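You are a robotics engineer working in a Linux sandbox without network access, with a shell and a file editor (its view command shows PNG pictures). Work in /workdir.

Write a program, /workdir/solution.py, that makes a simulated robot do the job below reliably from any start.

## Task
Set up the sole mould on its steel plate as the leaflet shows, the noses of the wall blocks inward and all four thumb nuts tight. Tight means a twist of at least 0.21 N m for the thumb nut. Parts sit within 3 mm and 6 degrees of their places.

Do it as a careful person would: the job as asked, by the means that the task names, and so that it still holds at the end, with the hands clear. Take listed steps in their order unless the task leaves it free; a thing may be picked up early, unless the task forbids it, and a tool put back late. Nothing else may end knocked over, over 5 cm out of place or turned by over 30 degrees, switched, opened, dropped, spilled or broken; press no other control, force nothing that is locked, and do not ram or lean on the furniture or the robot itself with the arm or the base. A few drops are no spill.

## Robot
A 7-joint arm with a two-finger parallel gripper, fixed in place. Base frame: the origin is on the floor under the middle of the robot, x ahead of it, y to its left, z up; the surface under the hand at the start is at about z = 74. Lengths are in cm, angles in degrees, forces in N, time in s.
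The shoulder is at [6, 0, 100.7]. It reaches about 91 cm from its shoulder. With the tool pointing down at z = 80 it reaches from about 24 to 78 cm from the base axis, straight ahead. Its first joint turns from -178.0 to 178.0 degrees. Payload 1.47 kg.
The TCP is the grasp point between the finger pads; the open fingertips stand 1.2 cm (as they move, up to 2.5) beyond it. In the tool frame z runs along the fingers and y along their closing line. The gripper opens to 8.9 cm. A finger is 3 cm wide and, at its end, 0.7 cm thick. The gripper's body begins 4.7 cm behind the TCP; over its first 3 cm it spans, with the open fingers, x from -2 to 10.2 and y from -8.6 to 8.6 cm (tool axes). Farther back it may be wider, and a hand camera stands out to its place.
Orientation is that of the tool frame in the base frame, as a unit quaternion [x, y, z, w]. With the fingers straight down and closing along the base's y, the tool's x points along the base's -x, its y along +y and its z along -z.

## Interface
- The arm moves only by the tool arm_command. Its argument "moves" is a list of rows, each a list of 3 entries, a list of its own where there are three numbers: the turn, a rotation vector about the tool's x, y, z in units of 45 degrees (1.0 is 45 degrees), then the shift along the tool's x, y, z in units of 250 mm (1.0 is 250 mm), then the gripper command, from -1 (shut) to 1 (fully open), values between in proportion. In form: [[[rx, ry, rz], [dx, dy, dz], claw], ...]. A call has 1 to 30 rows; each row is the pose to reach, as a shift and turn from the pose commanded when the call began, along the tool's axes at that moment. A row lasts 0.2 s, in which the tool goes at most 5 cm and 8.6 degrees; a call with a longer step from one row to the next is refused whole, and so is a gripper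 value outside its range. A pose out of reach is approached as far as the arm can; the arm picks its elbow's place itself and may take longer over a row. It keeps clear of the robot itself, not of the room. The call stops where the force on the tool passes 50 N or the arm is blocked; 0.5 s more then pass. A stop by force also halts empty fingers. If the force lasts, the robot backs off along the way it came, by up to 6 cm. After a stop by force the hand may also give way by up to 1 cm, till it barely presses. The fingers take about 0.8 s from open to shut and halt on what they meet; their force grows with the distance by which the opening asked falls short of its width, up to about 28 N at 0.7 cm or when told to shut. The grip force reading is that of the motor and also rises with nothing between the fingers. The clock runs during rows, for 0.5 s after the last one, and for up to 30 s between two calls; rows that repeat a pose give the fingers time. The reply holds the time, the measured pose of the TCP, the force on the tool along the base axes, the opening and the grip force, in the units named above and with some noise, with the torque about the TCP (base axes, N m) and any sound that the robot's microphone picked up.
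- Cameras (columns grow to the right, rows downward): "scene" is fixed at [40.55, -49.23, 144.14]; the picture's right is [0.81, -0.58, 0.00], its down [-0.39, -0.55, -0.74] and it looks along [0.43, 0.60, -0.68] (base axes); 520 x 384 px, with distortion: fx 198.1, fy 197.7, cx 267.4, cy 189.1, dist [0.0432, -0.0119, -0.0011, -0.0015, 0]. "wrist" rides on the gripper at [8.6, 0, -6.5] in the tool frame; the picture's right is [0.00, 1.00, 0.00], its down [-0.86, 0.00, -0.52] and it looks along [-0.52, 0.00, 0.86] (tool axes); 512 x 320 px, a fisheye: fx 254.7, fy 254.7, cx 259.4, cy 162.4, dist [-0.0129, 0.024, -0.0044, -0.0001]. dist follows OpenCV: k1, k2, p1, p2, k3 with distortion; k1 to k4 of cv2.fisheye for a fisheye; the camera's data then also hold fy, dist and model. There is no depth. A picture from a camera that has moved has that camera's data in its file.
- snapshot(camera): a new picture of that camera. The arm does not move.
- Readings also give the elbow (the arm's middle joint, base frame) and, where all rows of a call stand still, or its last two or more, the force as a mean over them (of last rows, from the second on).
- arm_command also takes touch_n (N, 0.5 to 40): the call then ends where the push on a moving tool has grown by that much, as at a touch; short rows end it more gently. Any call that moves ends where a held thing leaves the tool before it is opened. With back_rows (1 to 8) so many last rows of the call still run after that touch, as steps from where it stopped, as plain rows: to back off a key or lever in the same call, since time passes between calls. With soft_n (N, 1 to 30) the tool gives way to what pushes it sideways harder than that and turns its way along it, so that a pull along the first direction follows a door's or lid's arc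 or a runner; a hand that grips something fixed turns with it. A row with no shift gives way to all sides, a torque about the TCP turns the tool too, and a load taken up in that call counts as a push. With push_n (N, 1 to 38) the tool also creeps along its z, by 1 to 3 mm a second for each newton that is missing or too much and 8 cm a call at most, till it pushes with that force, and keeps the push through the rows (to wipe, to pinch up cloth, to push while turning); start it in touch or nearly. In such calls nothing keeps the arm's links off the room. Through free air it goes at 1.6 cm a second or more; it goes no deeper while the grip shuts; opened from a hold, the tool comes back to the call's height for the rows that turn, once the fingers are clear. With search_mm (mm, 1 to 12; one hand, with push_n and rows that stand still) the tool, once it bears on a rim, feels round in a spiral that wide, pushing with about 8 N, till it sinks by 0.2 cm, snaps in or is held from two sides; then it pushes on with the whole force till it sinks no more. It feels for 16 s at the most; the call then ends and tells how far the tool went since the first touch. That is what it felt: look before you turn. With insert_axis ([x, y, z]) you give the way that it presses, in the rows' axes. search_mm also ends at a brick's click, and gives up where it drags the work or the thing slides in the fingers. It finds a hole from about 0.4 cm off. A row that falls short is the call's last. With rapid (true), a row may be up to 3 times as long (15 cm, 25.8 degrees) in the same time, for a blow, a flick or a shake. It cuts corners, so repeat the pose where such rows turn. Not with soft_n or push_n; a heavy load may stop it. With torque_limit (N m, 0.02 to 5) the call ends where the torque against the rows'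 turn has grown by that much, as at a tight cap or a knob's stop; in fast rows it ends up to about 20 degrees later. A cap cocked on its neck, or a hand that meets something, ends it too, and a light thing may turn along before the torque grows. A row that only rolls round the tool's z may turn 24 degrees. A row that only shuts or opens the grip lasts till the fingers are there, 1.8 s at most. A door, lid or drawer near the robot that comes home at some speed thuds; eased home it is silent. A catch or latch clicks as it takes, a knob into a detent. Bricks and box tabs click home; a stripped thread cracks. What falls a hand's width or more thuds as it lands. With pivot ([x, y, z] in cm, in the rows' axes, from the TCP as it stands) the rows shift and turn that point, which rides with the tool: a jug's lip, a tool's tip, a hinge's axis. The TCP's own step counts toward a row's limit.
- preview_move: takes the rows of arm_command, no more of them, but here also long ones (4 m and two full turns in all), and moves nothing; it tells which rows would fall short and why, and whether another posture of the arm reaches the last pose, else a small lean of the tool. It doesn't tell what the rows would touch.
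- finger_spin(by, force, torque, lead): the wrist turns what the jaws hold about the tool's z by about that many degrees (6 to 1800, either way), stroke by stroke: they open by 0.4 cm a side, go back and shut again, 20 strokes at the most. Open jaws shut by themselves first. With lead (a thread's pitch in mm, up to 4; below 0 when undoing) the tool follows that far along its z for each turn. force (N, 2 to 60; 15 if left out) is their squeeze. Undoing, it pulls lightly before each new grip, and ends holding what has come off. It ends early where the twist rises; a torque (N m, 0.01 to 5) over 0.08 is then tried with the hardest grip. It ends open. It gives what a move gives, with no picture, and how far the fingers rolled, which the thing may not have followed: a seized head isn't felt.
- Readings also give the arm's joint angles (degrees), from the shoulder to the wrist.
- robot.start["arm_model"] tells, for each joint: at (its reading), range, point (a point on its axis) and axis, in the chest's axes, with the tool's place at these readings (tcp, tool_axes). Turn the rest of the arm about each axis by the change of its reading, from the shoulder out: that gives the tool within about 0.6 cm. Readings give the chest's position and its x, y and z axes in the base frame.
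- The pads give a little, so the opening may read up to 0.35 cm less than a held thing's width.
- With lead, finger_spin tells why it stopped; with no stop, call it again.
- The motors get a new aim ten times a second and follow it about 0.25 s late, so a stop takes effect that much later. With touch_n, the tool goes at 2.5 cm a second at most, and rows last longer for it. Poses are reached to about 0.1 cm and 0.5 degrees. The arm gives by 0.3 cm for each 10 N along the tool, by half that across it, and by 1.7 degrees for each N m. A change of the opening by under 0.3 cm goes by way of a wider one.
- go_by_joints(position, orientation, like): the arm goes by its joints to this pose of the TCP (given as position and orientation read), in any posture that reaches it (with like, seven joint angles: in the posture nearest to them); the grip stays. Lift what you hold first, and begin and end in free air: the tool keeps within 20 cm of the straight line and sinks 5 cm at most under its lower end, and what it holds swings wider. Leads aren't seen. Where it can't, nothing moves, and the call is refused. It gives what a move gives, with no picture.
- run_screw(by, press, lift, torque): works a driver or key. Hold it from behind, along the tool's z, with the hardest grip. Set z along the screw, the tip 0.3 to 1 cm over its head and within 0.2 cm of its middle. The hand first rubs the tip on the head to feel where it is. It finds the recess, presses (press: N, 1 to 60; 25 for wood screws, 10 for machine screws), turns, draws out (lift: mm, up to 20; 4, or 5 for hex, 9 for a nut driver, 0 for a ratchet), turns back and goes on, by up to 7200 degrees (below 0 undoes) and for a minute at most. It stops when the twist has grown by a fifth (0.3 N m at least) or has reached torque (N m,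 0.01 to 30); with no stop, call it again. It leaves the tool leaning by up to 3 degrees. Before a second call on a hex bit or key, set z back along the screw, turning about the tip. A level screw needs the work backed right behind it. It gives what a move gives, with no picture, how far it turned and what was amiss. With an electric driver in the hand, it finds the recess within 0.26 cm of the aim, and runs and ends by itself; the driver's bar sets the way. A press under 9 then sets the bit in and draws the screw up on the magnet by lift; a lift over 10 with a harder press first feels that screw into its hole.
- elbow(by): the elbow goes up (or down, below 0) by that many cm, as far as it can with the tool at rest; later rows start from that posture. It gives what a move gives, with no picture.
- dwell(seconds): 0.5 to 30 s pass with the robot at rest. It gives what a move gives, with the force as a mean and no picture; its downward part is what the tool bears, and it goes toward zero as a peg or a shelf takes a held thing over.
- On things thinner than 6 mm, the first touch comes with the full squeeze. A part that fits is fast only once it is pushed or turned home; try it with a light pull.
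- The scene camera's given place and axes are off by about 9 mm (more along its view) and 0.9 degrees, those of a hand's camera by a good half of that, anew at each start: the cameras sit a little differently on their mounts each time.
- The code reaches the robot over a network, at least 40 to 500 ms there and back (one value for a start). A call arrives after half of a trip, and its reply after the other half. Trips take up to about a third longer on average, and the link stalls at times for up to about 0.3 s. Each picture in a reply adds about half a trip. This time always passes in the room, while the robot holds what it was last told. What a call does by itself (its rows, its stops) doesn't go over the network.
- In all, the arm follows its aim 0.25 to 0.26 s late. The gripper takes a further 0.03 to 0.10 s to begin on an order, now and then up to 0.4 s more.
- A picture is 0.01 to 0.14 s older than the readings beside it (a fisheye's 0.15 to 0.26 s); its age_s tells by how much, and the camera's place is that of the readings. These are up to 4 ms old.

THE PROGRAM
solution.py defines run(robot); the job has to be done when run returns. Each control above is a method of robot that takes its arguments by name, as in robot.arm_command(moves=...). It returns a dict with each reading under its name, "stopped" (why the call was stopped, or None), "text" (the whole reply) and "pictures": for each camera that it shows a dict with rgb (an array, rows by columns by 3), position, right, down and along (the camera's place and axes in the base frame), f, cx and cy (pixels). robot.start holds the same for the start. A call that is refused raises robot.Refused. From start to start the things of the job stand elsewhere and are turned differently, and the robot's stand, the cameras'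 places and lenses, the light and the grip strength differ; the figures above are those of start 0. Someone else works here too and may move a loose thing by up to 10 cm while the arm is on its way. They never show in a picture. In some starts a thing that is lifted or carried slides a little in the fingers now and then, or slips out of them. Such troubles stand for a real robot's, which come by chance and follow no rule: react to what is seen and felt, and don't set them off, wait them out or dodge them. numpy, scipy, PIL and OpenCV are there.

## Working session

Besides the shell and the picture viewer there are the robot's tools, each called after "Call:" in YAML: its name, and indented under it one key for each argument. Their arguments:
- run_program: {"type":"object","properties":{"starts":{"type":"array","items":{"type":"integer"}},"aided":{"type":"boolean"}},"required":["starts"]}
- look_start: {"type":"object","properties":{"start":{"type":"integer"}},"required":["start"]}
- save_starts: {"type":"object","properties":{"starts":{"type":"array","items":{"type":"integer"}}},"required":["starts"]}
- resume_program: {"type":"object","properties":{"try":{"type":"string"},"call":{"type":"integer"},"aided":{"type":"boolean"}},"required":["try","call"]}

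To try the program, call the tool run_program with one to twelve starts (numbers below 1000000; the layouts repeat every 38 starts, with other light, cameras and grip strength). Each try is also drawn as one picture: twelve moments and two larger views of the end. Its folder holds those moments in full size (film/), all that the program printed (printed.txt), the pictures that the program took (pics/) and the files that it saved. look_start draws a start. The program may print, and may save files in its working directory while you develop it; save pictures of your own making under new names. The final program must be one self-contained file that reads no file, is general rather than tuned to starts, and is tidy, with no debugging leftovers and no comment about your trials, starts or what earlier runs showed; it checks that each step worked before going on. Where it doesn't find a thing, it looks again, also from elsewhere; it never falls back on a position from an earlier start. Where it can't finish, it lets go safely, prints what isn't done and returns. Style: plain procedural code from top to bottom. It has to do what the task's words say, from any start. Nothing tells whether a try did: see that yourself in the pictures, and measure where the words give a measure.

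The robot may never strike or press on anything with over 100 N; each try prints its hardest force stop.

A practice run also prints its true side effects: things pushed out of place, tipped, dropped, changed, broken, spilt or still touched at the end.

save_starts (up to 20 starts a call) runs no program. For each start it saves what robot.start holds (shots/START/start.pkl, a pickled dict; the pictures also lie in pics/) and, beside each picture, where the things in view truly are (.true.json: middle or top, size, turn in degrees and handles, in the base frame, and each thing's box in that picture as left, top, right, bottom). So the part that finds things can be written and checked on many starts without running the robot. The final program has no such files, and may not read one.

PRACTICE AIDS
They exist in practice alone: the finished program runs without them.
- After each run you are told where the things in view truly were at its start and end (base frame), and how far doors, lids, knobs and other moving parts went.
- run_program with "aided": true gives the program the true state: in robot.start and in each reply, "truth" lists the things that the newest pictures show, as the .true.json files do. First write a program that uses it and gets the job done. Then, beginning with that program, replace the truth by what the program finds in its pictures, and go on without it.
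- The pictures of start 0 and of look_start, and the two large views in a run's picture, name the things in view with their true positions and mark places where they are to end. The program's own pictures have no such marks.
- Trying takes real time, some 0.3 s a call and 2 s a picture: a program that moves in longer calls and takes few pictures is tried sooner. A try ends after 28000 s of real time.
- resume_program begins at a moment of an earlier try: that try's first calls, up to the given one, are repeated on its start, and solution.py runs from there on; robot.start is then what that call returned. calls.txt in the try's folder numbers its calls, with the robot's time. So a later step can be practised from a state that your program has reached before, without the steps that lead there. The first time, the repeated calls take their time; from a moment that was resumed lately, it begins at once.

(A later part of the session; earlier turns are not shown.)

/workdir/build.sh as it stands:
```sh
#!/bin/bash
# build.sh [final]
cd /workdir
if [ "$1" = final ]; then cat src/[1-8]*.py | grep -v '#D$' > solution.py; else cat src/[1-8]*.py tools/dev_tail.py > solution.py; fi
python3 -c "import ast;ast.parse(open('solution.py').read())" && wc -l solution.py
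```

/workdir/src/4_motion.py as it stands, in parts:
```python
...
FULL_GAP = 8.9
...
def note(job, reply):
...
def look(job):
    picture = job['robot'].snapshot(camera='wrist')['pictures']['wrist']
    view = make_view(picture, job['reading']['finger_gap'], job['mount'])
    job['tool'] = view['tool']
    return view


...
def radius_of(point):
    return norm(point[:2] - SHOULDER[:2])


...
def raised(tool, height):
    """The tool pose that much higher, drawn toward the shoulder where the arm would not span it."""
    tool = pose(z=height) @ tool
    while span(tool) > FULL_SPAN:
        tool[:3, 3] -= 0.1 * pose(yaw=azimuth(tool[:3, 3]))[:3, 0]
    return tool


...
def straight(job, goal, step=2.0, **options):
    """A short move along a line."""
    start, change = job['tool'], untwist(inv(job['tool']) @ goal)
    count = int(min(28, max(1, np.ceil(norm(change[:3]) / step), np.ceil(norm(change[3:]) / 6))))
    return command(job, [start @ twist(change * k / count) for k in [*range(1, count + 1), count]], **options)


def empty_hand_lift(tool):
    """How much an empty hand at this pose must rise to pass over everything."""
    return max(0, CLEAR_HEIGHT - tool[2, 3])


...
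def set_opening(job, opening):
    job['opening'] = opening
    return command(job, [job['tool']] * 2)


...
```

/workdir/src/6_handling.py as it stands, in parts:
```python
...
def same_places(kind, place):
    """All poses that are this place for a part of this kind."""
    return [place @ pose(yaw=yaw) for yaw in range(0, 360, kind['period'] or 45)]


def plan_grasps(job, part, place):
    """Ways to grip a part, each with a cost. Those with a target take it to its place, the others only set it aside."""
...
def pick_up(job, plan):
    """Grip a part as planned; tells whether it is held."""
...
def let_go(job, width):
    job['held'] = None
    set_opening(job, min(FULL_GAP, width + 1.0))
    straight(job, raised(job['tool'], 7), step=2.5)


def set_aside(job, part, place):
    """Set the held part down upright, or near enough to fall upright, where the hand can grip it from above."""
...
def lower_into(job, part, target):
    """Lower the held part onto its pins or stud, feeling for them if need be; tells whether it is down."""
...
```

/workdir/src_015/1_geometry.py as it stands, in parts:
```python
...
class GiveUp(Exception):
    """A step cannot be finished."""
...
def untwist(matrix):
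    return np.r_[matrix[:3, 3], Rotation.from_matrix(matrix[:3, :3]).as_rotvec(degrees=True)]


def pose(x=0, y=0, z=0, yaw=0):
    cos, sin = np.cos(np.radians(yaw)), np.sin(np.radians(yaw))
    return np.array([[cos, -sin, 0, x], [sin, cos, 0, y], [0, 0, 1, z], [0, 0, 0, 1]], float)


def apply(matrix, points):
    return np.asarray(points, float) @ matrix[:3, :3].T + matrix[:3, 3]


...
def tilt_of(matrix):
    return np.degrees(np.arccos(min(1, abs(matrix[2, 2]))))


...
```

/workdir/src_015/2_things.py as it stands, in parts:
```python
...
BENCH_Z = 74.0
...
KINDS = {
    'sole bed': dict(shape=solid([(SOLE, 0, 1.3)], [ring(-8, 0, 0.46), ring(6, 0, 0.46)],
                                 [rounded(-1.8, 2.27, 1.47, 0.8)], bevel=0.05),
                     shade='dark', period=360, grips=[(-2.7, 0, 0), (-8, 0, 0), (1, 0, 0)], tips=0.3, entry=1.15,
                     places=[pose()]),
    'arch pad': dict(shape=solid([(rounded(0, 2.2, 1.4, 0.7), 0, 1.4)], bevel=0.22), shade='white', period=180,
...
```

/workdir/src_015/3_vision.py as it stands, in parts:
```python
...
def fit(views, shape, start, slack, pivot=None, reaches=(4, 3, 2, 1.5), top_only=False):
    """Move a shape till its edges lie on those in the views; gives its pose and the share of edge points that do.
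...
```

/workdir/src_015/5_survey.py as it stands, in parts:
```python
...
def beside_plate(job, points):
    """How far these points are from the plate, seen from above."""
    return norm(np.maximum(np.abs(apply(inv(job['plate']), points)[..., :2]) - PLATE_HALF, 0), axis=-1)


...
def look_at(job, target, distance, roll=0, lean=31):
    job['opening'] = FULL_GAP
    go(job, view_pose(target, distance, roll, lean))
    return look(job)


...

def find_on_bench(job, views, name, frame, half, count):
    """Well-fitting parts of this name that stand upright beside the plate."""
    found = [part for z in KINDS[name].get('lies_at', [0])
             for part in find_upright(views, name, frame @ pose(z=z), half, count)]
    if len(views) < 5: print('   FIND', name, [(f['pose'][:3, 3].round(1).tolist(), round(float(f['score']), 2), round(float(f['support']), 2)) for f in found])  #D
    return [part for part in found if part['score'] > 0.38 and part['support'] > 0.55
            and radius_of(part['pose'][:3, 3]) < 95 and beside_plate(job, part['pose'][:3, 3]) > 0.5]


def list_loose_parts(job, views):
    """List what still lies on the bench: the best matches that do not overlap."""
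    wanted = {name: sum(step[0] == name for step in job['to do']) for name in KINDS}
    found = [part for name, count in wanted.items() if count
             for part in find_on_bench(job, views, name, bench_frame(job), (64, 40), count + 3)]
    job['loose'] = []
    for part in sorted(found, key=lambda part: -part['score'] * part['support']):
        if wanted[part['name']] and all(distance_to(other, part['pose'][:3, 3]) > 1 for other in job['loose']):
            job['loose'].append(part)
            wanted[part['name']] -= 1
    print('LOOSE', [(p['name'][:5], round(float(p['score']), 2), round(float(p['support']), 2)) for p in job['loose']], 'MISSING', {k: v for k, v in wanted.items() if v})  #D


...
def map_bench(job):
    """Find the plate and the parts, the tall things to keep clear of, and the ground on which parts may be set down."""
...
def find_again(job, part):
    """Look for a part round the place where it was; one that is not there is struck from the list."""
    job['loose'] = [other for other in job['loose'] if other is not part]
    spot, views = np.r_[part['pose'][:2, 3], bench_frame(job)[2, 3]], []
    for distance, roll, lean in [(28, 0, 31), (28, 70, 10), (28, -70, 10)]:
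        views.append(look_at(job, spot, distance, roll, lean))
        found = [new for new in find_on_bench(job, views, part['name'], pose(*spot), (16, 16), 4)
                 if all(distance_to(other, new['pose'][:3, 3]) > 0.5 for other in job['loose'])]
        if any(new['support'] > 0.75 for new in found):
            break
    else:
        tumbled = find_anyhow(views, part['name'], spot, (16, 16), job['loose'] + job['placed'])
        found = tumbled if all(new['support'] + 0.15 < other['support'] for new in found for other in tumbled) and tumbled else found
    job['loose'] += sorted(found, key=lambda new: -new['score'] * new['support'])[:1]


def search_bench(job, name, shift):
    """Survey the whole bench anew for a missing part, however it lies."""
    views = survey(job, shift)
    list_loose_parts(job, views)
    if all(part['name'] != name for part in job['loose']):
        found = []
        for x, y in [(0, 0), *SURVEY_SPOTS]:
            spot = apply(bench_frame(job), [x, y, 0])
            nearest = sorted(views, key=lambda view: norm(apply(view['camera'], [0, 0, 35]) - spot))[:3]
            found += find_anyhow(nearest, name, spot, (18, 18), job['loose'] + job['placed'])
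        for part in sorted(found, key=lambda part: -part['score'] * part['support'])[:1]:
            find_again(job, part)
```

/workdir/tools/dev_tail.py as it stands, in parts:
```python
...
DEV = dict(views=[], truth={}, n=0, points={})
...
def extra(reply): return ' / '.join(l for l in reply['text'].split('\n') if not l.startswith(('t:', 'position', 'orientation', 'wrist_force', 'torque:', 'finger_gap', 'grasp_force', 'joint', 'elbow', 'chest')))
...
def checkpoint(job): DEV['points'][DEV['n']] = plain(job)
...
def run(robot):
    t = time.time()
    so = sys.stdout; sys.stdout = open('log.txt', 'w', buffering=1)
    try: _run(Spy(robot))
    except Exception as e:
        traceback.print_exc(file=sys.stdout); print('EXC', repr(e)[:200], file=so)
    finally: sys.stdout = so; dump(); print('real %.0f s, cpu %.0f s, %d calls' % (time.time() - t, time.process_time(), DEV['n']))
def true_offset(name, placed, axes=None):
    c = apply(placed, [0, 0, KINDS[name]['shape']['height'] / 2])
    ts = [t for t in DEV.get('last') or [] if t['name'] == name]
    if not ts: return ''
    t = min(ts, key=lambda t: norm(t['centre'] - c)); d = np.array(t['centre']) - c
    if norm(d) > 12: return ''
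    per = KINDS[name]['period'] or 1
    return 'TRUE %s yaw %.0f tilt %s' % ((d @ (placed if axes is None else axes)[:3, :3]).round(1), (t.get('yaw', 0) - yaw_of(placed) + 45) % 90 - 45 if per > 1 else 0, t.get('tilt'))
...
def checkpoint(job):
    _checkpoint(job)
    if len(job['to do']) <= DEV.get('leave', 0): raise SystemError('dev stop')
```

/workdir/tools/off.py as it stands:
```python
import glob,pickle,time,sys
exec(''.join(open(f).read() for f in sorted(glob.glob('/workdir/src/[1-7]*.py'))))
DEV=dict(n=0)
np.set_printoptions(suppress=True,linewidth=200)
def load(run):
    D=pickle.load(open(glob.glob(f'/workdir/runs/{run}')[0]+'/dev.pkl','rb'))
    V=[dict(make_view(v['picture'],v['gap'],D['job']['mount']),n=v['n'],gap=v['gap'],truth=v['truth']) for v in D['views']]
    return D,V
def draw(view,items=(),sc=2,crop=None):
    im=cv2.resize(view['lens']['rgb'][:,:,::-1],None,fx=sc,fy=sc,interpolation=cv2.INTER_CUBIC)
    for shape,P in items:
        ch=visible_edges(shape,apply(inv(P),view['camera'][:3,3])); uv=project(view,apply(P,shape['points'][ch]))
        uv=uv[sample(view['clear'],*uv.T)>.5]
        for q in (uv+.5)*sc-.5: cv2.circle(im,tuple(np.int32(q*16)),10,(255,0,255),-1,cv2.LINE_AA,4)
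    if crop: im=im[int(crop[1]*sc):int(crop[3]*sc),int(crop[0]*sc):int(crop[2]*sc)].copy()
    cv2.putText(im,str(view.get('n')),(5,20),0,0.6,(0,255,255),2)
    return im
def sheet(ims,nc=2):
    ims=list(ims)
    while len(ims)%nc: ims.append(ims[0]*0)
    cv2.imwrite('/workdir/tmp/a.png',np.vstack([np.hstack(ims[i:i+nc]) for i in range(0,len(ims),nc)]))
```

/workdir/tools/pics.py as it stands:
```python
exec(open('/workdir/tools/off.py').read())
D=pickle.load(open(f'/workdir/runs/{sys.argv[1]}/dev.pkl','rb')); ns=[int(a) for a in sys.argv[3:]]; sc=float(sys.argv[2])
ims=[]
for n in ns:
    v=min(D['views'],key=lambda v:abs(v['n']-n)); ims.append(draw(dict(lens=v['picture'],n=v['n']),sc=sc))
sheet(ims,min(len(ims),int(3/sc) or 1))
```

```bash
cd /workdir && cat > src/7_steps.py <<'E'
# ---------------------------------------------------------------- the job

NUT_TORQUE = 0.30
PITCH = 0.125


def spin(job, by, **options):
    """Turn the nut between the fingers along its thread; gives how far that takes it down, and whether it is tight."""
    reply = note(job, job['robot'].finger_spin(by=by, lead=10 * PITCH * float(np.sign(by)), **options))
    job['opening'] = reply['finger_gap']
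    print('   spin', DEV['n'], reply['finger_gap'], extra(reply))  #D
    return PITCH * np.copysign(reply['fingers rolled'], by) / 360, 'twist' in (reply['stopped'] or '')


def tighten(job, target):
    """Spin the held nut down its stud, backing off if it binds early; tells whether it got tight."""
    held, job['held'] = job['held'], None
    height = KINDS['thumb nut']['rests_at']
    for _ in range(6):
        sunk, tight = spin(job, 1800, torque=NUT_TORQUE)
        height -= sunk
        print('   spun', untwist(inv(target) @ job['tool'] @ held).round(2), round(height, 2))  #D
        if tight and height < 0.45:
            return True
        if tight:
            height -= spin(job, -540)[0]
        straight(job, pose(z=target[2, 3] + max(0, height) - (job['tool'] @ held)[2, 3]) @ job['tool'])
    return False


def is_at(name, seen, place):
    """Whether a part of this name, seen at this pose, sits in this place."""
    turns = [norm(untwist(inv(target) @ seen)[3:]) for target in same_places(KINDS[name], place)]
    shift = seen[:3, 3] - place[:3, 3]
    return norm(shift[:2]) < 0.3 and abs(shift[2]) < 0.3 and (min(turns) if KINDS[name]['period'] else tilt_of(seen)) < 6


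def sits_right(job, name, target):
    """Whether a part of this name shows at its place, at the first look or from the sides."""
    kind, views = KINDS[name], []
    for roll in (None, 60, -60):
        views.append(look(job) if roll is None else look_at(job, target[:3, 3], 22, roll, 10))
        seen, support = fit(views, kind['shape'], target, [0.2, 0.2, 0.2, 3, 3, 2 * bool(kind['period'])], top_only=True)
        print('   placed', untwist(inv(target) @ seen).round(2), round(support, 2), DEV['n'], true_offset(name, target))  #D
        if support > 0.55 and is_at(name, seen, target):
            return True
    return False


def bring(job, plan, place):
    """Pick a part up and put it in its place, or set it aside for a better grip; tells whether it is in its place."""
    part, target = plan['part'], plan['target']
    if not pick_up(job, plan):
        find_again(job, part)
        return False
    if target is None or not lower_into(job, part, target):
        set_aside(job, part, place)
        return False
    is_nut = part['name'] == 'thumb nut'
    fast = not is_nut or tighten(job, target)
    part['pose'] = target
    let_go(job, plan['width'])
    if fast and sits_right(job, part['name'], target):
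        return True
    find_again(job, part)
    if is_nut and any(norm((other['pose'] - target)[:2, 3]) < 0.7 for other in job['loose']):
        raise GiveUp('a thumb nut is on its stud but does not get tight on the cover')
    return False


def look_for_dropped(job, part):
    """Look for the part that has left the fingers, a little way back along the hand's path."""
    lost, job['held'] = (job['tool'] @ job['held'])[:3, 3], None
    print('   SLIPPED', apply(inv(job['plate']), lost).round(1), DEV['n'], job['reading']['stopped'])  #D
    back = part['pose'][:3, 3] - lost
    part['pose'] = pose(*lost + back * 6 / max(6, norm(back)))
    set_opening(job, min(FULL_GAP, job['reading']['finger_gap'] + 1))
    find_again(job, part)


def fit_part(job, name, place):
    """Get a part of this name into its place, however often that takes; gives the part."""
    shifts = [8, -8]
    for _ in range(14):
        parts = [part for part in job['loose'] if part['name'] == name]
        missing = len(parts) < sum(step[0] == name for step in job['to do'])
        for part in parts:
            if name != 'thumb nut' and is_at(name, part['pose'], place):
                return part
        in_the_way = [part for part in parts if beside_plate(job, part['pose'][:3, 3]) < 1]
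        plans = [plan for part in in_the_way or parts for plan in plan_grasps(job, part, place)]
        if shifts and (missing or not plans):
            search_bench(job, name, shifts.pop())
            continue
        if not plans:
            raise GiveUp(f'the {name} cannot be gripped where it lies' if parts else f'no {name} was found')
        plan = min(plans, key=lambda plan: plan['cost'] + norm((plan['part']['pose'] - place)[:2, 3]) / 30)
        print(name, plan['part']['pose'][:3, 3].round(1), 'r', radius_of(plan['part']['pose'][:3, 3]).round(1), 'tilt', round(tilt_of(plan['part']['pose'])), plan['key'], round(plan['cost'], 1), 'direct' if plan['target'] is not None else 'fetch', DEV['n'])  #D
        try:
            if bring(job, plan, place):
                return plan['part']
        except Slipped:
            look_for_dropped(job, plan['part'])
    raise GiveUp(f'the {name} does not go into its place')


def withdraw(job):
    """Put down whatever is still held, and raise the hand clear."""
    if job['held'] is not None:
        job['held'] = None
        straight(job, pose(z=BENCH_Z - job['tool'][2, 3]) @ job['tool'], step=0.5, touch_n=4)
        let_go(job, job['reading']['finger_gap'])
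    straight(job, raised(job['tool'], empty_hand_lift(job['tool']) + 5), step=3)


def run(robot):
    job = dict(robot=robot, mount=np.eye(4), opening=FULL_GAP, inner=np.inf, held=None, loose=[], placed=[])
    job['to do'] = [(name, place) for name, kind in KINDS.items() for place in kind['places']]
    DEV['J'] = job  #D
    note(job, robot.start)
    try:
        map_bench(job)
        while job['to do']:
            name, place = job['to do'][0]
            checkpoint(job)  #D
            part = fit_part(job, name, job['plate'] @ place)
            job['loose'] = [other for other in job['loose'] if other is not part]
            job['placed'].append(part)
            job['to do'].pop(0)
        print('The mould is set up and its four thumb nuts are tight.')
    except (GiveUp, robot.Refused) as trouble:
        print(f'Stopped: {trouble}. Not fitted: {", ".join(name for name, _ in job["to do"])}.')
    withdraw(job)
E
python3 - <<'E'
import re
def sub(path, old, new):
    s=open(path).read(); assert s.count(old)==1,(path,old,s.count(old)); open(path,'w').write(s.replace(old,new))
sub('/workdir/src/5_survey.py',"""        found = tumbled if all(new['support'] + 0.15 < other['support'] for new in found for other in tumbled) and tumbled else found
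    job['loose'] += sorted(found, key=lambda new: -new['score'] * new['support'])[:1]
""","""        if tumbled and all(new['support'] + 0.15 < tumbled[0]['support'] for new in found):
            found = tumbled
    if found:
        best = max(found, key=merit_of)
        job['loose'].append(dict(best, failed=part['failed'] if norm((best['pose'] - part['pose'])[:3, 3]) < 1 else []))
""")
sub('/workdir/src/5_survey.py',"""    for part in sorted(found, key=lambda part: -part['score'] * part['support']):
""","""    for part in sorted(found, key=merit_of, reverse=True):
""")
sub('/workdir/src/5_survey.py',"""        for part in sorted(found, key=lambda part: -part['score'] * part['support'])[:1]:
            find_again(job, part)
""","""        if found:
            find_again(job, max(found, key=merit_of))
""")
sub('/workdir/src/5_survey.py',"""def find_on_bench(""","""def merit_of(part):
    return part['score'] * part['support']


def find_on_bench(""")
E
sed -n '/^def find_again/,$p' src/5_survey.py
```

```text
def find_again(job, part):
    """Look for a part round the place where it was; one that is not there is struck from the list."""
    job['loose'] = [other for other in job['loose'] if other is not part]
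    spot, views = np.r_[part['pose'][:2, 3], bench_frame(job)[2, 3]], []
    for distance, roll, lean in [(28, 0, 31), (28, 70, 10), (28, -70, 10)]:
        views.append(look_at(job, spot, distance, roll, lean))
        found = [new for new in find_on_bench(job, views, part['name'], pose(*spot), (16, 16), 4)
                 if all(distance_to(other, new['pose'][:3, 3]) > 0.5 for other in job['loose'])]
        if any(new['support'] > 0.75 for new in found):
            break
    else:
        tumbled = find_anyhow(views, part['name'], spot, (16, 16), job['loose'] + job['placed'])
        if tumbled and all(new['support'] + 0.15 < tumbled[0]['support'] for new in found):
            found = tumbled
    if found:
        best = max(found, key=merit_of)
        job['loose'].append(dict(best, failed=part['failed'] if norm((best['pose'] - part['pose'])[:3, 3]) < 1 else []))


def search_bench(job, name, shift):
    """Survey the whole bench anew for a missing part, however it lies."""
    views = survey(job, shift)
    list_loose_parts(job, views)
    if all(part['name'] != name for part in job['loose']):
        found = []
        for x, y in [(0, 0), *SURVEY_SPOTS]:
            spot = apply(bench_frame(job), [x, y, 0])
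            nearest = sorted(views, key=lambda view: norm(apply(view['camera'], [0, 0, 35]) - spot))[:3]
            found += find_anyhow(nearest, name, spot, (18, 18), job['loose'] + job['placed'])
        if found:
            find_again(job, max(found, key=merit_of))
```

```bash
cd /workdir && python3 - <<'E'
def sub(path, old, new):
    s=open(path).read(); assert s.count(old)==1,(path,old,s.count(old)); open(path,'w').write(s.replace(old,new))
sub('src/5_survey.py',"""    if all(part['name'] != name for part in job['loose']):
""","""    if is_missing(job, name):
""")
sub('src/5_survey.py',"""def search_bench(""","""def is_missing(job, name):
    return sum(part['name'] == name for part in job['loose']) < sum(step[0] == name for step in job['to do'])


def search_bench(""")
sub('src/7_steps.py',"""        missing = len(parts) < sum(step[0] == name for step in job['to do'])
""","")
sub('src/7_steps.py',"if shifts and (missing or not plans):","if shifts and (is_missing(job, name) or not plans):")
sub('src/7_steps.py',"""    lost, job['held'] = (job['tool'] @ job['held'])[:3, 3], None
""","""    lost = (job['tool'] @ job['held'])[:3, 3]
""")
sub('src/7_steps.py',"""    set_opening(job, min(FULL_GAP, job['reading']['finger_gap'] + 1))
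    find_again(job, part)
""","""    let_go(job, job['reading']['finger_gap'])
    find_again(job, part)
""")
sub('src/7_steps.py',"""    except (GiveUp, robot.Refused) as trouble:
""","""    except Exception as trouble:
        traceback.print_exc(file=sys.stdout)  #D
""")
sub('src/7_steps.py',"""        job['held'] = None
        straight(job, pose(z=BENCH_Z""","""        job['held'] = None
        straight(job, pose(z=BENCH_Z""")
E
sed -i "s/    finally: sys.stdout = so; dump();/    finally: sys.stdout = so; dump(); print(open('log.txt').read().strip().split('\\\\n')[-1][:200]);/" tools/dev_tail.py; grep finally tools/dev_tail.py; ./build.sh
```

```text
    finally: sys.stdout = so; dump(); print(open('log.txt').read().strip().split('\n')[-1][:200]); print('real %.0f s, cpu %.0f s, %d calls' % (time.time() - t, time.process_time(), DEV['n']))
1391 solution.py
```

Call:
run_program:
  starts: [5,12,16,8,9]
  aided: true

```text
start 5: the program ran to its end; ended at 1532 s after 470 calls; force stops 0; side effects: none; picture: runs/016_start5/film.png
truly, at the start (base frame, cm): mould plate middle [53.2, 44.6, 77.1], turned 125.0 degrees; sole bed middle [42.5, 28.7, 74.6], turned 136.0 degrees; arch pad middle [7.5, 73.7, 74.7], turned -86.0 degrees; heel pad middle [29.2, 72.4, 75.4], turned -138.0 degrees; toe pad middle [84.0, 27.2, 75.4], turned -138.0 degrees; red wall block middle [76.5, 6.6, 75.4], turned 21.0 degrees; blue wall block middle [67.2, -2.1, 75.4], turned 143.0 degrees; green wall block middle [65.0, 4.5, 75.4], turned -49.0 degrees; slotted cover middle [62.5, 18.7, 75.4], turned 47.0 degrees; red wall block middle [17.3, 60.0, 75.4], turned -115.0 degrees; blue wall block middle [12.9, 53.1, 75.4], turned 46.0 degrees; green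 wall block middle [6.0, 63.6, 75.4], turned 164.0 degrees; slotted cover middle [32.5, 59.7, 75.4], turned 45.0 degrees; thumb nut middle [33.1, 41.8, 74.7], turned -38.0 degrees; thumb nut middle [27.0, 45.1, 74.7], turned -35.0 degrees; thumb nut middle [59.9, 1.1, 74.7], turned 171.0 degrees
truly, at the end (base frame, cm): mould plate middle [53.2, 44.6, 77.1], turned 125.0 degrees; sole bed middle [53.2, 44.6, 76.0], turned 124.0 degrees; arch pad middle [54.3, 43.1, 76.6], turned -55.0 degrees; heel pad middle [59.9, 34.9, 76.8], turned 124.0 degrees; toe pad middle [46.5, 54.3, 76.8], turned 125.0 degrees; red wall block middle [60.8, 44.3, 76.8], turned -55.0 degrees; blue wall block middle [58.2, 48.1, 76.8], turned -56.0 degrees; green wall block middle [45.2, 44.7, 76.8], turned 124.0 degrees; slotted cover middle [59.0, 48.6, 78.6], turned 124.0 degrees; red wall block middle [50.8, 37.4, 76.8], turned 126.0 degrees; blue wall block middle [48.2, 41.2, 76.8], turned 124.0 degrees; green wall block middle [55.9, 52.1, 76.8], turned -55.0 degrees; slotted cover middle [47.4, 40.6, 78.6], turned 124.0 degrees; thumb nut middle [52.4, 33.4, 79.8], turned -64.0 degrees; thumb nut middle [42.4, 47.9, 79.8], turned -58.0 degrees; thumb nut middle [53.9, 55.8, 79.8], turned -179.0 degrees
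The mould is set up and its four thumb nuts are tight.
real 1716 s, cpu 175 s, 470 calls

start 12: the program ran to its end; ended at 2421 s after 868 calls; force stops 0; side effects: none; picture: runs/016_start12/film.png
truly, at the start (base frame, cm): mould plate middle [52.2, 26.9, 77.1], turned -45.0 degrees; sole bed middle [38.3, 14.6, 74.6], turned 127.0 degrees; arch pad middle [24.6, 24.2, 74.7], turned -50.0 degrees; heel pad middle [15.2, 55.0, 75.4], turned 78.0 degrees; toe pad middle [88.1, 18.0, 75.4], turned -12.0 degrees; red wall block middle [89.0, -13.2, 75.4], turned 90.0 degrees; blue wall block middle [74.2, -2.2, 75.4], turned 153.0 degrees; green wall block middle [68.2, -19.5, 75.4], turned -15.0 degrees; slotted cover middle [70.2, 9.8, 75.4], turned 37.0 degrees; red wall block middle [14.6, 33.3, 75.4], turned -8.0 degrees; blue wall block middle [21.3, 37.4, 75.4], turned 35.0 degrees; green wall block middle [31.5, 57.7, 75.4], turned -100.0 degrees; slotted cover middle [35.5, 41.8, 75.4], turned 47.0 degrees; thumb nut middle [26.1, 47.1, 74.7], turned 142.0 degrees; thumb nut middle [13.0, 43.4, 74.7], turned 160.0 degrees; thumb nut middle [53.4, 4.6, 74.7], turned -178.0 degrees
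truly, at the end (base frame, cm): mould plate middle [52.2, 26.9, 77.1], turned -45.0 degrees; sole bed middle [52.2, 26.9, 76.0], turned -45.0 degrees; arch pad middle [50.8, 28.2, 76.6], turned 135.0 degrees; heel pad middle [43.9, 35.3, 76.8], turned -44.0 degrees; toe pad middle [60.5, 18.6, 76.8], turned -45.0 degrees; red wall block middle [44.7, 25.9, 76.8], turned 134.0 degrees; blue wall block middle [48.0, 22.7, 76.8], turned 135.0 degrees; green wall block middle [60.0, 28.2, 76.8], turned -45.0 degrees; slotted cover middle [47.2, 22.0, 78.6], turned -45.0 degrees; red wall block middle [53.4, 34.5, 76.8], turned -45.0 degrees; blue wall block middle [56.5, 31.2, 76.8], turned -45.0 degrees; green wall block middle [51.0, 19.1, 76.8], turned 134.0 degrees; slotted cover middle [57.2, 31.9, 78.6], turned -45.0 degrees; thumb nut middle [51.0, 38.1, 79.8], turned 71.0 degrees; thumb nut middle [41.0, 28.3, 79.8], turned 128.0 degrees; thumb nut middle [63.4, 25.7, 79.8], turned 165.0 degrees
Stopped: the thumb nut does not go into its place. Not fitted: thumb nut, thumb nut.
real 3363 s, cpu 464 s, 868 calls

start 16: the program ran to its end; ended at 1408 s after 494 calls; force stops 0; side effects: none; picture: runs/016_start16/film.png
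truly, at the start (base frame, cm): mould plate middle [54.7, -17.7, 77.1], turned 95.0 degrees; sole bed middle [31.5, -28.6, 74.6], turned 95.0 degrees; arch pad middle [29.7, 17.6, 74.7], turned 26.0 degrees; heel pad middle [48.3, 19.8, 75.4], turned -19.0 degrees; toe pad middle [62.7, -60.2, 75.4], turned 173.0 degrees; red wall block middle [45.6, -69.7, 75.4], turned -153.0 degrees; blue wall block middle [44.9, -50.5, 75.4], turned -68.0 degrees; green wall block middle [31.4, -44.2, 75.4], turned 0.0 degrees; slotted cover middle [48.1, -39.3, 75.4], turned 0.0 degrees; red wall block middle [61.7, 17.6, 75.4], turned -123.0 degrees; blue wall block middle [73.2, 10.6, 75.4], turned 177.0 degrees; green wall block middle [37.4, 23.3, 75.4], turned -81.0 degrees; slotted cover middle [40.9, 6.9, 75.4], turned -14.0 degrees; thumb nut middle [38.5, 14.9, 74.7], turned 26.0 degrees; thumb nut middle [29.3, 31.6, 74.7], turned -40.0 degrees; thumb nut middle [55.8, -46.7, 74.7], turned 138.0 degrees
truly, at the end (base frame, cm): mould plate middle [54.7, -17.7, 77.1], turned 95.0 degrees; sole bed middle [54.6, -17.7, 76.0], turned 95.0 degrees; arch pad middle [54.8, -19.5, 76.6], turned -84.0 degrees; heel pad middle [55.7, -29.4, 76.8], turned 95.0 degrees; toe pad middle [53.6, -6.0, 76.8], turned 96.0 degrees; red wall block middle [61.2, -21.7, 76.8], turned -85.0 degrees; blue wall block middle [48.7, -18.2, 76.8], turned 95.0 degrees; green wall block middle [60.7, -12.5, 76.8], turned -86.0 degrees; slotted cover middle [61.7, -17.1, 78.6], turned -85.0 degrees; red wall block middle [49.0, -22.8, 76.8], turned 95.0 degrees; blue wall block middle [60.8, -17.0, 76.8], turned -85.0 degrees; green wall block middle [47.8, -13.7, 76.8], turned 95.0 degrees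; slotted cover middle [47.7, -18.4, 78.6], turned -85.0 degrees; thumb nut middle [46.9, -9.5, 79.8], turned -58.0 degrees; thumb nut middle [62.5, -25.8, 79.8], turned -165.0 degrees; thumb nut middle [48.5, -27.1, 79.8], turned 114.0 degrees
The mould is set up and its four thumb nuts are tight.
real 1645 s, cpu 179 s, 494 calls

start 8: the program ran to its end; ended at 1340 s after 466 calls; force stops 0; side effects: none; picture: runs/016_start8/film.png
truly, at the start (base frame, cm): mould plate middle [40.1, 34.5, 77.1], turned -46.0 degrees; sole bed middle [30.1, 22.0, 74.6], turned 132.0 degrees; arch pad middle [7.8, 46.6, 74.7], turned -63.0 degrees; heel pad middle [16.8, 61.0, 75.4], turned 42.0 degrees; toe pad middle [67.3, 11.5, 75.4], turned 132.0 degrees; red wall block middle [55.5, 40.2, 75.4], turned -142.0 degrees; blue wall block middle [75.3, 0.6, 75.4], turned -149.0 degrees; green wall block middle [52.5, 1.9, 75.4], turned 70.0 degrees; slotted cover middle [55.0, 15.1, 75.4], turned 46.0 degrees; red wall block middle [2.3, 64.1, 75.4], turned 4.0 degrees; blue wall block middle [-2.6, 52.5, 75.4], turned 144.0 degrees; green wall block middle [14.1, 40.1, 75.4], turned 74.0 degrees; slotted cover middle [31.4, 58.1, 75.4], turned 36.0 degrees; thumb nut middle [27.0, 70.4, 74.7], turned 175.0 degrees; thumb nut middle [10.7, 55.6, 74.7], turned 59.0 degrees; thumb nut middle [71.3, -5.6, 74.7], turned 60.0 degrees
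truly, at the end (base frame, cm): mould plate middle [40.1, 34.5, 77.1], turned -46.0 degrees; sole bed middle [40.2, 34.4, 76.0], turned -46.0 degrees; arch pad middle [38.9, 35.6, 76.6], turned -46.0 degrees; heel pad middle [31.9, 42.9, 76.8], turned -45.0 degrees; toe pad middle [48.3, 26.1, 76.8], turned -46.0 degrees; red wall block middle [32.6, 33.5, 76.8], turned 134.0 degrees; blue wall block middle [44.5, 38.7, 76.8], turned -46.0 degrees; green wall block middle [38.7, 26.7, 76.8], turned 133.0 degrees; slotted cover middle [35.1, 29.6, 78.6], turned 134.0 degrees; red wall block middle [41.3, 42.1, 76.8], turned -46.0 degrees; blue wall block middle [35.7, 30.3, 76.8], turned 134.0 degrees; green wall block middle [48.0, 35.7, 76.8], turned -47.0 degrees; slotted cover middle [45.1, 39.4, 78.6], turned 134.0 degrees; thumb nut middle [41.3, 23.3, 79.8], turned -30.0 degrees; thumb nut middle [39.0, 45.7, 79.8], turned -4.0 degrees; thumb nut middle [29.0, 35.9, 79.8], turned 85.0 degrees
The mould is set up and its four thumb nuts are tight.
real 1614 s, cpu 163 s, 466 calls

start 9: the program ran to its end; ended at 1326 s after 439 calls; force stops 0; side effects: none; picture: runs/016_start9/film.png
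truly, at the start (base frame, cm): mould plate middle [50.0, -8.4, 77.1], turned 90.0 degrees; sole bed middle [30.8, -8.0, 74.6], turned -99.0 degrees; arch pad middle [31.8, 24.2, 74.7], turned 115.0 degrees; heel pad middle [59.4, 32.1, 75.4], turned -11.0 degrees; toe pad middle [59.1, -51.7, 75.4], turned 73.0 degrees; red wall block middle [40.6, -49.9, 75.4], turned 94.0 degrees; blue wall block middle [38.3, -32.8, 75.4], turned 143.0 degrees; green wall block middle [32.7, -42.3, 75.4], turned 59.0 degrees; slotted cover middle [55.9, -30.9, 75.4], turned -9.0 degrees; red wall block middle [38.4, 15.1, 75.4], turned -107.0 degrees; blue wall block middle [46.4, 34.9, 75.4], turned -162.0 degrees; green wall block middle [36.8, 40.8, 75.4], turned 151.0 degrees; slotted cover middle [56.1, 14.6, 75.4], turned 12.0 degrees; thumb nut middle [40.3, 21.6, 74.7], turned -128.0 degrees; thumb nut middle [58.1, 21.8, 74.7], turned -12.0 degrees; thumb nut middle [31.1, -26.2, 74.7], turned 12.0 degrees
truly, at the end (base frame, cm): mould plate middle [50.0, -8.4, 77.1], turned 90.0 degrees; sole bed middle [50.0, -8.4, 76.0], turned 91.0 degrees; arch pad middle [50.1, -10.2, 76.6], turned -89.0 degrees; heel pad middle [50.0, -20.2, 76.8], turned 90.0 degrees; toe pad middle [49.9, 3.3, 76.8], turned 90.0 degrees; red wall block middle [56.2, -13.0, 76.8], turned -90.0 degrees; blue wall block middle [43.8, -8.4, 76.8], turned 90.0 degrees; green wall block middle [43.4, -3.8, 76.8], turned 91.0 degrees; slotted cover middle [43.0, -8.5, 78.6], turned -90.0 degrees; red wall block middle [43.9, -13.1, 76.8], turned 90.0 degrees; blue wall block middle [56.1, -8.3, 76.8], turned -90.0 degrees; green wall block middle [56.4, -3.7, 76.8], turned -91.0 degrees;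 slotted cover middle [57.1, -8.4, 78.6], turned -90.0 degrees; thumb nut middle [42.9, 0.4, 79.8], turned 163.0 degrees; thumb nut middle [56.9, 0.5, 79.8], turned -78.0 degrees; thumb nut middle [43.0, -17.2, 79.8], turned 26.0 degrees
The mould is set up and its four thumb nuts are tight.
real 1590 s, cpu 163 s, 439 calls
```

```bash
cd /workdir && grep -n "thumb nut \[" runs/016_start12/log.txt | grep -v "FIND\|ANYHOW" | cut -c1-140; awk '/^thumb nut/{c++} c>=3 && c<=6' runs/016_start12/log.txt | grep -v "measure\|untwine" | cut -c1-210
```

```text
157:thumb nut [26.1 47.2 74. ] r 51.3 tilt 0 ((0, 0, 120), 180, 0, 0, 0) 0.0 direct 381
174:thumb nut [53.5  4.6 74. ] r 47.7 tilt 0 ((0, 0, 30), 180, 0, 0, 0) 0.0 direct 410
189:thumb nut [13.  43.5 74. ] r 44.0 tilt 0 ((0, 0, 120), 180, 0, 0, 0) 0.0 direct 435
199:thumb nut [17.1 41.9 74. ] r 43.3 tilt 0 ((0, 0, 75), 180, 0, 0, 0) 0.0 direct 456
224:thumb nut [47.7 36.8 77. ] r 55.6 tilt 67 ((0, 0, 165), 180, 60, 0, 0) 53.4 fetch 499
231:thumb nut [48.  35.9 77.6] r 55.2 tilt 88 ((0, 0, 120), 180, 84, 0, 0) 58.3 fetch 510
256:thumb nut [47.9 36.  77.2] r 55.3 tilt 90 ((0, 0, 0), 180, 84, 0, 0) 60.1 fetch 552
262:thumb nut [48.  35.9 77.5] r 55.3 tilt 89 ((0, 0, 105), 180, 84, 0, 0) 59.9 fetch 562
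283:thumb nut [67.1 -5.3 74. ] r 61.3 tilt 0 ((0, 0, 45), 180, 0, 0, 0) 0.0 direct 597
303:thumb nut [66.4 -4.8 74. ] r 60.6 tilt 0 ((0, 0, 45), 180, 0, 0, 0) 0.0 direct 643
322:thumb nut [66.4 -4.8 74. ] r 60.6 tilt 0 ((0, 0, 30), 180, 0, 0, 0) 0.0 direct 687
341:thumb nut [66.4 -4.8 74. ] r 60.6 tilt 0 ((0, 0, 30), 180, 0, 0, 0) 0.0 direct 733
360:thumb nut [66.4 -4.8 74. ] r 60.6 tilt 0 ((0, 0, 30), 180, 0, 0, 0) 0.0 direct 778
379:thumb nut [66.4 -4.8 74. ] r 60.6 tilt 0 ((0, 0, 0), 180, 0, 0, 0) 0.0 direct 823
thumb nut [13.  43.5 74. ] r 44.0 tilt 0 ((0, 0, 120), 180, 0, 0, 0) 0.0 direct 435
   at grasp [-0.09 -0.05 -0.07 -0.    0.   -0.09] None
   held [-0.1   0.02  0.    0.02  0.16  0.09] 0.79 448 2.79 2.7 TRUE [-0.  -0.1 -0. ] yaw 0 tilt 0
   FIND thumb nut [([17.1, 41.9, 74.0], 0.83, 0.97)]
thumb nut [17.1 41.9 74. ] r 43.3 tilt 0 ((0, 0, 75), 180, 0, 0, 0) 0.0 direct 456
   at grasp [-0.02  0.18  0.01 -0.    0.   -0.46] None
   held [ 0.04 -0.06  0.09 -0.   -0.   -0.11] 0.37 468 2.76 2.69 TRUE [-0.5  0.  -0. ] yaw 0 tilt 180
   hold 0.33 [-0.13  1.43] 0.52 472 2.76 TRUE [-0.5  0.1 -0. ] yaw 0 tilt 180
   hover [-0.08  0.02  1.45  0.21  0.14  0.07]
   down [-0.07  0.04  1.19  0.16  0.04  0.07] [0.2, 0.3, 0.5] 476
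   spin 478 3.99 mean force: [-0.13, 0.04, -0.08] / fingers rolled: 1050.0 / strokes: 7
   spun [   0.13   -0.15    0.77    0.73    0.65 -149.58] 0.34
   spin 480 3.95 mean force: [-0.04, 0.1, -0.12] / fingers rolled: 900.0 / strokes: 6
   spun [   0.12   -0.1     0.34    0.89    0.92 -149.17] 0.02
   spin 482 3.92 mean force: [-0.01, -0.14, 0.18] / fingers rolled: 900.0 / strokes: 6
   spun [   0.15   -0.17    0.26    1.2     0.21 -150.25] -0.29
   spin 484 3.92 mean force: [0.26, 0.12, -0.02] / fingers rolled: 890.0 / strokes: 6
   spun [   0.14   -0.07    0.14    0.67   -0.04 -140.87] -0.6
   spin 486 3.92 mean force: [-0.09, -0.18, 0.36] / fingers rolled: 900.0 / strokes: 6
   spun [   0.17   -0.11    0.04    0.01   -0.87 -140.93] -0.91
   spin 488 4.05 mean force: [0.21, 0.04, 0.02] / fingers rolled: 900.0 / strokes: 6
   spun [   0.14   -0.11    0.12    0.37   -0.56 -141.44] -1.22
   FIND thumb nut [([40.4, 28.3, 74.0], 0.51, 0.52)]
   FIND thumb nut [([40.4, 28.3, 74.0], 0.51, 0.39)]
   FIND thumb nut [([40.5, 28.3, 74.0], 0.51, 0.42)]
   ANYHOW thumb nut [  47.7   36.8   77.   -76.4  -22.4 -104.8] tilt 67 [(0.72, 0.48), (0.73, 0.52), (0.73, 0.51), (0.63, 0.43), (0.71, 0.48), (0.72, 0.48), (0.71, 0.48), (0.47, 0.48)] 1
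thumb nut [47.7 36.8 77. ] r 55.6 tilt 67 ((0, 0, 165), 180, 60, 0, 0) 53.4 fetch 499
   FIND thumb nut [([39.0, 26.1, 74.0], 0.58, 0.7), ([51.1, 38.1, 74.0], 0.38, 0.33)]
   FIND thumb nut [([51.3, 38.2, 74.0], 0.38, 0.31)]
   FIND thumb nut [([51.3, 38.2, 74.0], 0.38, 0.3)]
   ANYHOW thumb nut [ 48.   35.9  77.6 -98.3   7.3 -61.4] tilt 88 [(0.76, 0.52), (0.72, 0.58), (0.74, 0.48), (0.71, 0.42), (0.76, 0.52), (0.76, 0.52), (0.76, 0.52), (0.42, 0.38)] 1
thumb nut [48.  35.9 77.6] r 55.2 tilt 88 ((0, 0, 120), 180, 84, 0, 0) 58.3 fetch 510
   FIND thumb nut [([38.9, 26.4, 74.0], 0.61, 0.62), ([51.2, 38.3, 74.0], 0.39, 0.31)]
   FIND thumb nut [([51.3, 38.4, 74.0], 0.39, 0.33)]
   FIND thumb nut [([51.3, 38.4, 74.0], 0.39, 0.3)]
   ANYHOW thumb nut [  47.9   36.    77.1 -101.    -7.4  -73.5] tilt 88 [(0.69, 0.37), (0.7, 0.46), (0.7, 0.38), (0.69, 0.47), (0.69, 0.37), (0.68, 0.37), (0.67, 0.37), (0.41, 0.32)] 3
LOOSE [('thumb', 0.72, 0.94)] MISSING {'thumb nut': 1}
   ANYHOW thumb nut [ 48.   35.4  76.4   2.  109.1  65.9] tilt 80 [(0.65, 0.63), (0.59, 0.55), (0.55, 0.45), (0.61, 0.51), (0.66, 0.63), (0.63, 0.63), (0.65, 0.63), (0.38, 0.52)] 4
   ANYHOW thumb nut [  27.    36.8   81.9   -2.8 -119.5   61.6] tilt 70 [(0.34, 0.45), (0.34, 0.81), (0.33, 0.83), (0.26, 0.61), (0.33, 0.45), (0.34, 0.45), (0.33, 0.48), (0.08, 0.36)] 1
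   ANYHOW thumb nut [  37.6   47.7   79.1  -44.7 -107.6  -27.1] tilt 65 [(0.36, 0.42), (0.46, 0.7), (0.39, 0.65), (0.43, 0.7), (0.37, 0.42), (0.36, 0.42), (0.35, 0.42), (0.21, 0.43)] 1
   ANYHOW thumb nut [  45.1   37.9   78.2 -112.   -15.5  -41.1] tilt 71 [(0.63, 0.45), (0.68, 0.33), (0.55, 0.41), (0.54, 0.36), (0.63, 0.45), (0.64, 0.47), (0.64, 0.46), (0.17, 0.29)] 5
   ANYHOW thumb nut [  43.5   38.2   78.7  -21.4 -132.2  -36.2] tilt 51 [(0.55, 0.21), (0.49, 0.43), (0.55, 0.51), (0.5, 0.57), (0.54, 0.22), (0.54, 0.22), (0.55, 0.22), (0.3, 0.34)] 3
   ANYHOW thumb nut [ 47.8  36.1  78.5 -49.5  95.9  25.7] tilt 73 [(0.58, 0.39), (0.66, 0.53), (0.57, 0.42), (0.63, 0.59), (0.56, 0.39), (0.58, 0.39), (0.58, 0.39), (0.4, 0.53)] 3
   ANYHOW thumb nut [  29.2   -2.6   75.    48.2   50.6 -142.1] tilt 51 [(0.6, 0.67), (0.6, 0.67), (0.6, 0.67), (0.56, 0.65), (0.6, 0.67), (0.6, 0.67), (0.6, 0.67), (0.42, 0.47)] 1
   ANYHOW thumb nut [  75.5   13.6   74.7 -101.6   28.1  -55.1] tilt 80 [(0.46, 0.6), (0.37, 0.68), (0.24, 0.6), (0.32, 0.61), (0.4, 0.57), (0.42, 0.59), (0.38, 0.58), (0.21, 0.46)] 1
   ANYHOW thumb nut [ 75.8  13.8  75.  -23.3  89.5  33.7] tilt 89 [(0.36, 0.7), (0.31, 0.69), (0.34, 0.67), (0.35, 0.7), (0.3, 0.71), (0.38, 0.71), (0.33, 0.71), (0.17, 0.75)] 5
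   ANYHOW thumb nut [ 53.1 -21.2  74.8  22.9 -51.   61.6] tilt 53 [(0.6, 0.71), (0.6, 0.65), (0.59, 0.68), (0.55, 0.65), (0.6, 0.71), (0.6, 0.71), (0.6, 0.71), (0.32, 0.42)] 2
   FIND thumb nut [([38.9, 26.5, 74.0], 0.57, 0.68), ([51.2, 38.5, 74.0], 0.39, 0.19)]
   FIND thumb nut [([51.3, 38.5, 74.0], 0.39, 0.36)]
   FIND thumb nut [([51.3, 38.5, 74.0], 0.39, 0.31)]
   ANYHOW thumb nut [ 47.9  36.   77.2 -39.9  82.8  32.7] tilt 90 [(0.62, 0.31), (0.62, 0.45), (0.62, 0.31), (0.76, 0.54), (0.63, 0.31), (0.62, 0.32), (0.63, 0.31), (0.42, 0.33)] 3
```

```bash
cd /workdir && awk '/^thumb nut/{c++} c>=3' runs/016_start5/log.txt | grep -v "measure\|untwine\|at grasp" | cut -c1-210
```

```text
thumb nut [54.9  6.3 74. ] r 49.3 tilt 0 ((0, 0, 60), 180, 0, 0, 0) -2.8 direct 413
   held [-0.08  0.05  0.05 -0.    0.11  0.16] 0.84 424 2.77 2.7 TRUE [4.7 5.4 0. ] yaw 0 tilt 0
   hold 0.82 [ 0.01 -0.49] 0.8 428 2.77 
   hover [ 0.   -0.02  1.35 -0.21 -0.42  0.24]
   down [-0.   -0.04  1.03 -0.21 -0.42  0.24] [-1.3, -0.3, -1.3] 432
   spin 434 4.18 mean force: [-0.11, 0.02, -0.3] / fingers rolled: 1080.0 / strokes: 7
   spun [ -0.08   0.08   0.47  -2.13  -0.76 179.97] 0.32
   spin 436 4.12 mean force: [-0.28, -0.06, -0.22] / fingers rolled: 900.0 / strokes: 6
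   spun [  0.02   0.21   0.18  -1.85  -1.45 179.46] 0.01
   spin 438 4.04 mean force: [0.05, 0.21, -0.05] / fingers rolled: 184.0 / strokes: 4 / stopped: the twist at the wrist rose to the torque asked for
   spun [-0.07 -0.08 -0.16  0.94 -0.87 -9.32] -0.05
   placed [-0.   -0.04 -0.05  1.1  -0.88 -0.  ] 0.94 441 
thumb nut [60.   1.1 74. ] r 54.0 tilt 0 ((0, 0, 60), 180, 0, 0, 0) -3.9 direct 441
   held [-0.12  0.05 -0.01 -0.11 -0.   -0.3 ] 0.82 452 2.71 2.7 TRUE [-0.  -0.1 -0. ] yaw 0 tilt 1
   hold 0.84 [ 0.02 -0.72] 0.82 456 2.71 TRUE [ 0.1 -0.1 -0.1] yaw 0 tilt 4
   hover [ 0.05  0.01  1.36  3.13 -2.06  0.08]
   down [ 0.02  0.03  1.18  3.28 -1.67 -0.43] [0.4, 0.0, 0.4] 460
   spin 462 4.01 mean force: [-0.47, -0.4, -0.35] / fingers rolled: 1060.0 / strokes: 7
   spun [  -0.06    0.38    0.11    3.63    4.91 -160.79] 0.33
   spin 464 4.01 mean force: [-0.43, -0.8, -0.12] / fingers rolled: 900.0 / strokes: 6
   spun [  -0.08    0.26   -0.18    4.12    3.66 -161.38] 0.02
   spin 466 4.01 mean force: [-0.2, -0.14, -0.12] / fingers rolled: 222.0 / strokes: 5 / stopped: the twist at the wrist rose to the torque asked for
   spun [ 0.    0.02 -0.3   3.33 -2.1  20.01] -0.06
   placed [-0.02 -0.02  0.   -0.35  0.46 -0.  ] 0.88 469 TRUE [-0.1 -0.   0. ] yaw 0 tilt 0
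The mould is set up and its four thumb nuts are tight.
```

```bash
cd /workdir && python3 tools/pics.py 016_start12 1.5 456 462 464 468 472 499; awk '/^thumb nut/{c++} c>=9 && c<=9' runs/016_start12/log.txt | grep -v "measure\|untwine" | cut -c1-170; grep -B1 -A1 SLIPPED runs/016_start12/log.txt | cut -c1-150
```

```text
thumb nut [67.1 -5.3 74. ] r 61.3 tilt 0 ((0, 0, 45), 180, 0, 0, 0) 0.0 direct 597
   at grasp [ 0.01  0.15 -0.03 -0.   -0.11  0.07] None
   held [ 0.09  0.   -0.03 -0.46  0.    0.39] 0.87 609 2.81 2.69 
   hold 0.84 [-0.05  1.35] 0.96 613 2.81 TRUE [-0.1  0.1  2.4] yaw 0 tilt 180
   hover [0.02 0.   1.52 0.16 0.   0.3 ]
   down [-0.03 -0.02  1.47  0.22  0.15  0.3 ] [-0.9, -0.2, 0.2] 617
   search [ 0.08 -0.06  1.16  0.28 -0.57 -0.68] [2.2, 1.8, 5.7] 618 
   hold 0.23 [-0.19 -5.78] 0.85 621 2.77 TRUE [0.1 0.1 2. ] yaw 0 tilt 180
   hover [ 0.03 -0.05  1.39 -0.11 -0.05  0.05]
   down [-0.04 -0.14  1.32 -0.37 -0.04  0.14] [0.7, 0.5, 0.3] 624
   search [ 0.19 -0.1   1.06  0.01 -0.61 -0.23] [4.1, -1.0, 8.4] 625 
   hold 0.1 [-0.42  0.13] 0.92 628 2.61 TRUE [-0.2  0.   2.1] yaw 0 tilt 180
   hover [-0.01 -0.04  1.48 -0.02 -0.37 -0.01]
   down [-0.08 -0.1   1.47 -0.07 -0.27 -0.01] [-0.3, -0.5, 1.6] 632
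   search [ 0.26 -0.03  1.46  0.32 -0.61  0.04] [0.2, 3.4, 6.4] 633 
   hold 0.96 [-0.04  0.55] 0.91 638 2.54 
   set down [-0.06  0.12  0.35  0.15 -0.31 -0.06] [61. -4. 77. 10. -1. -6.] 641
  #144 STOP arm_command stopped in row 3: the held thing left the tool; the commanded pose is now the measured one
   SLIPPED [ 27.3 -20.    3. ] 144 stopped in row 3: the held thing left the tool; the commanded pose is now the measured one
   FIND toe pad [([54.7, -5.6, 74.0], 0.77, 0.9)]
--
  #356 STOP arm_command stopped in row 5: the held thing left the tool; the commanded pose is now the measured one
   SLIPPED [19.5  0.2  6.5] 356 stopped in row 5: the held thing left the tool; the commanded pose is now the measured one
   FIND slotted cover [([68.0, 11.5, 75.0], 0.7, 0.87), ([64.7, 9.8, 75.0], 0.5, 0.67), ([71.2, 13.3, 75.0], 0.44, 0.65), ([65.2, 13.6, 75.0], 0.38, 0
--
  #450 STOP arm_command stopped in row 2: the held thing left the tool; the commanded pose is now the measured one
   SLIPPED [-38.8 -15.7   3. ] 450 stopped in row 2: the held thing left the tool; the commanded pose is now the measured one
   untwine [ 56. -23.  28. 155.  25.  22. -18.] [ 81. -23.   0. 155.   0.  20.   0.] [ 80. -21.   2. 156.   1.  19.  -0.] 455
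```

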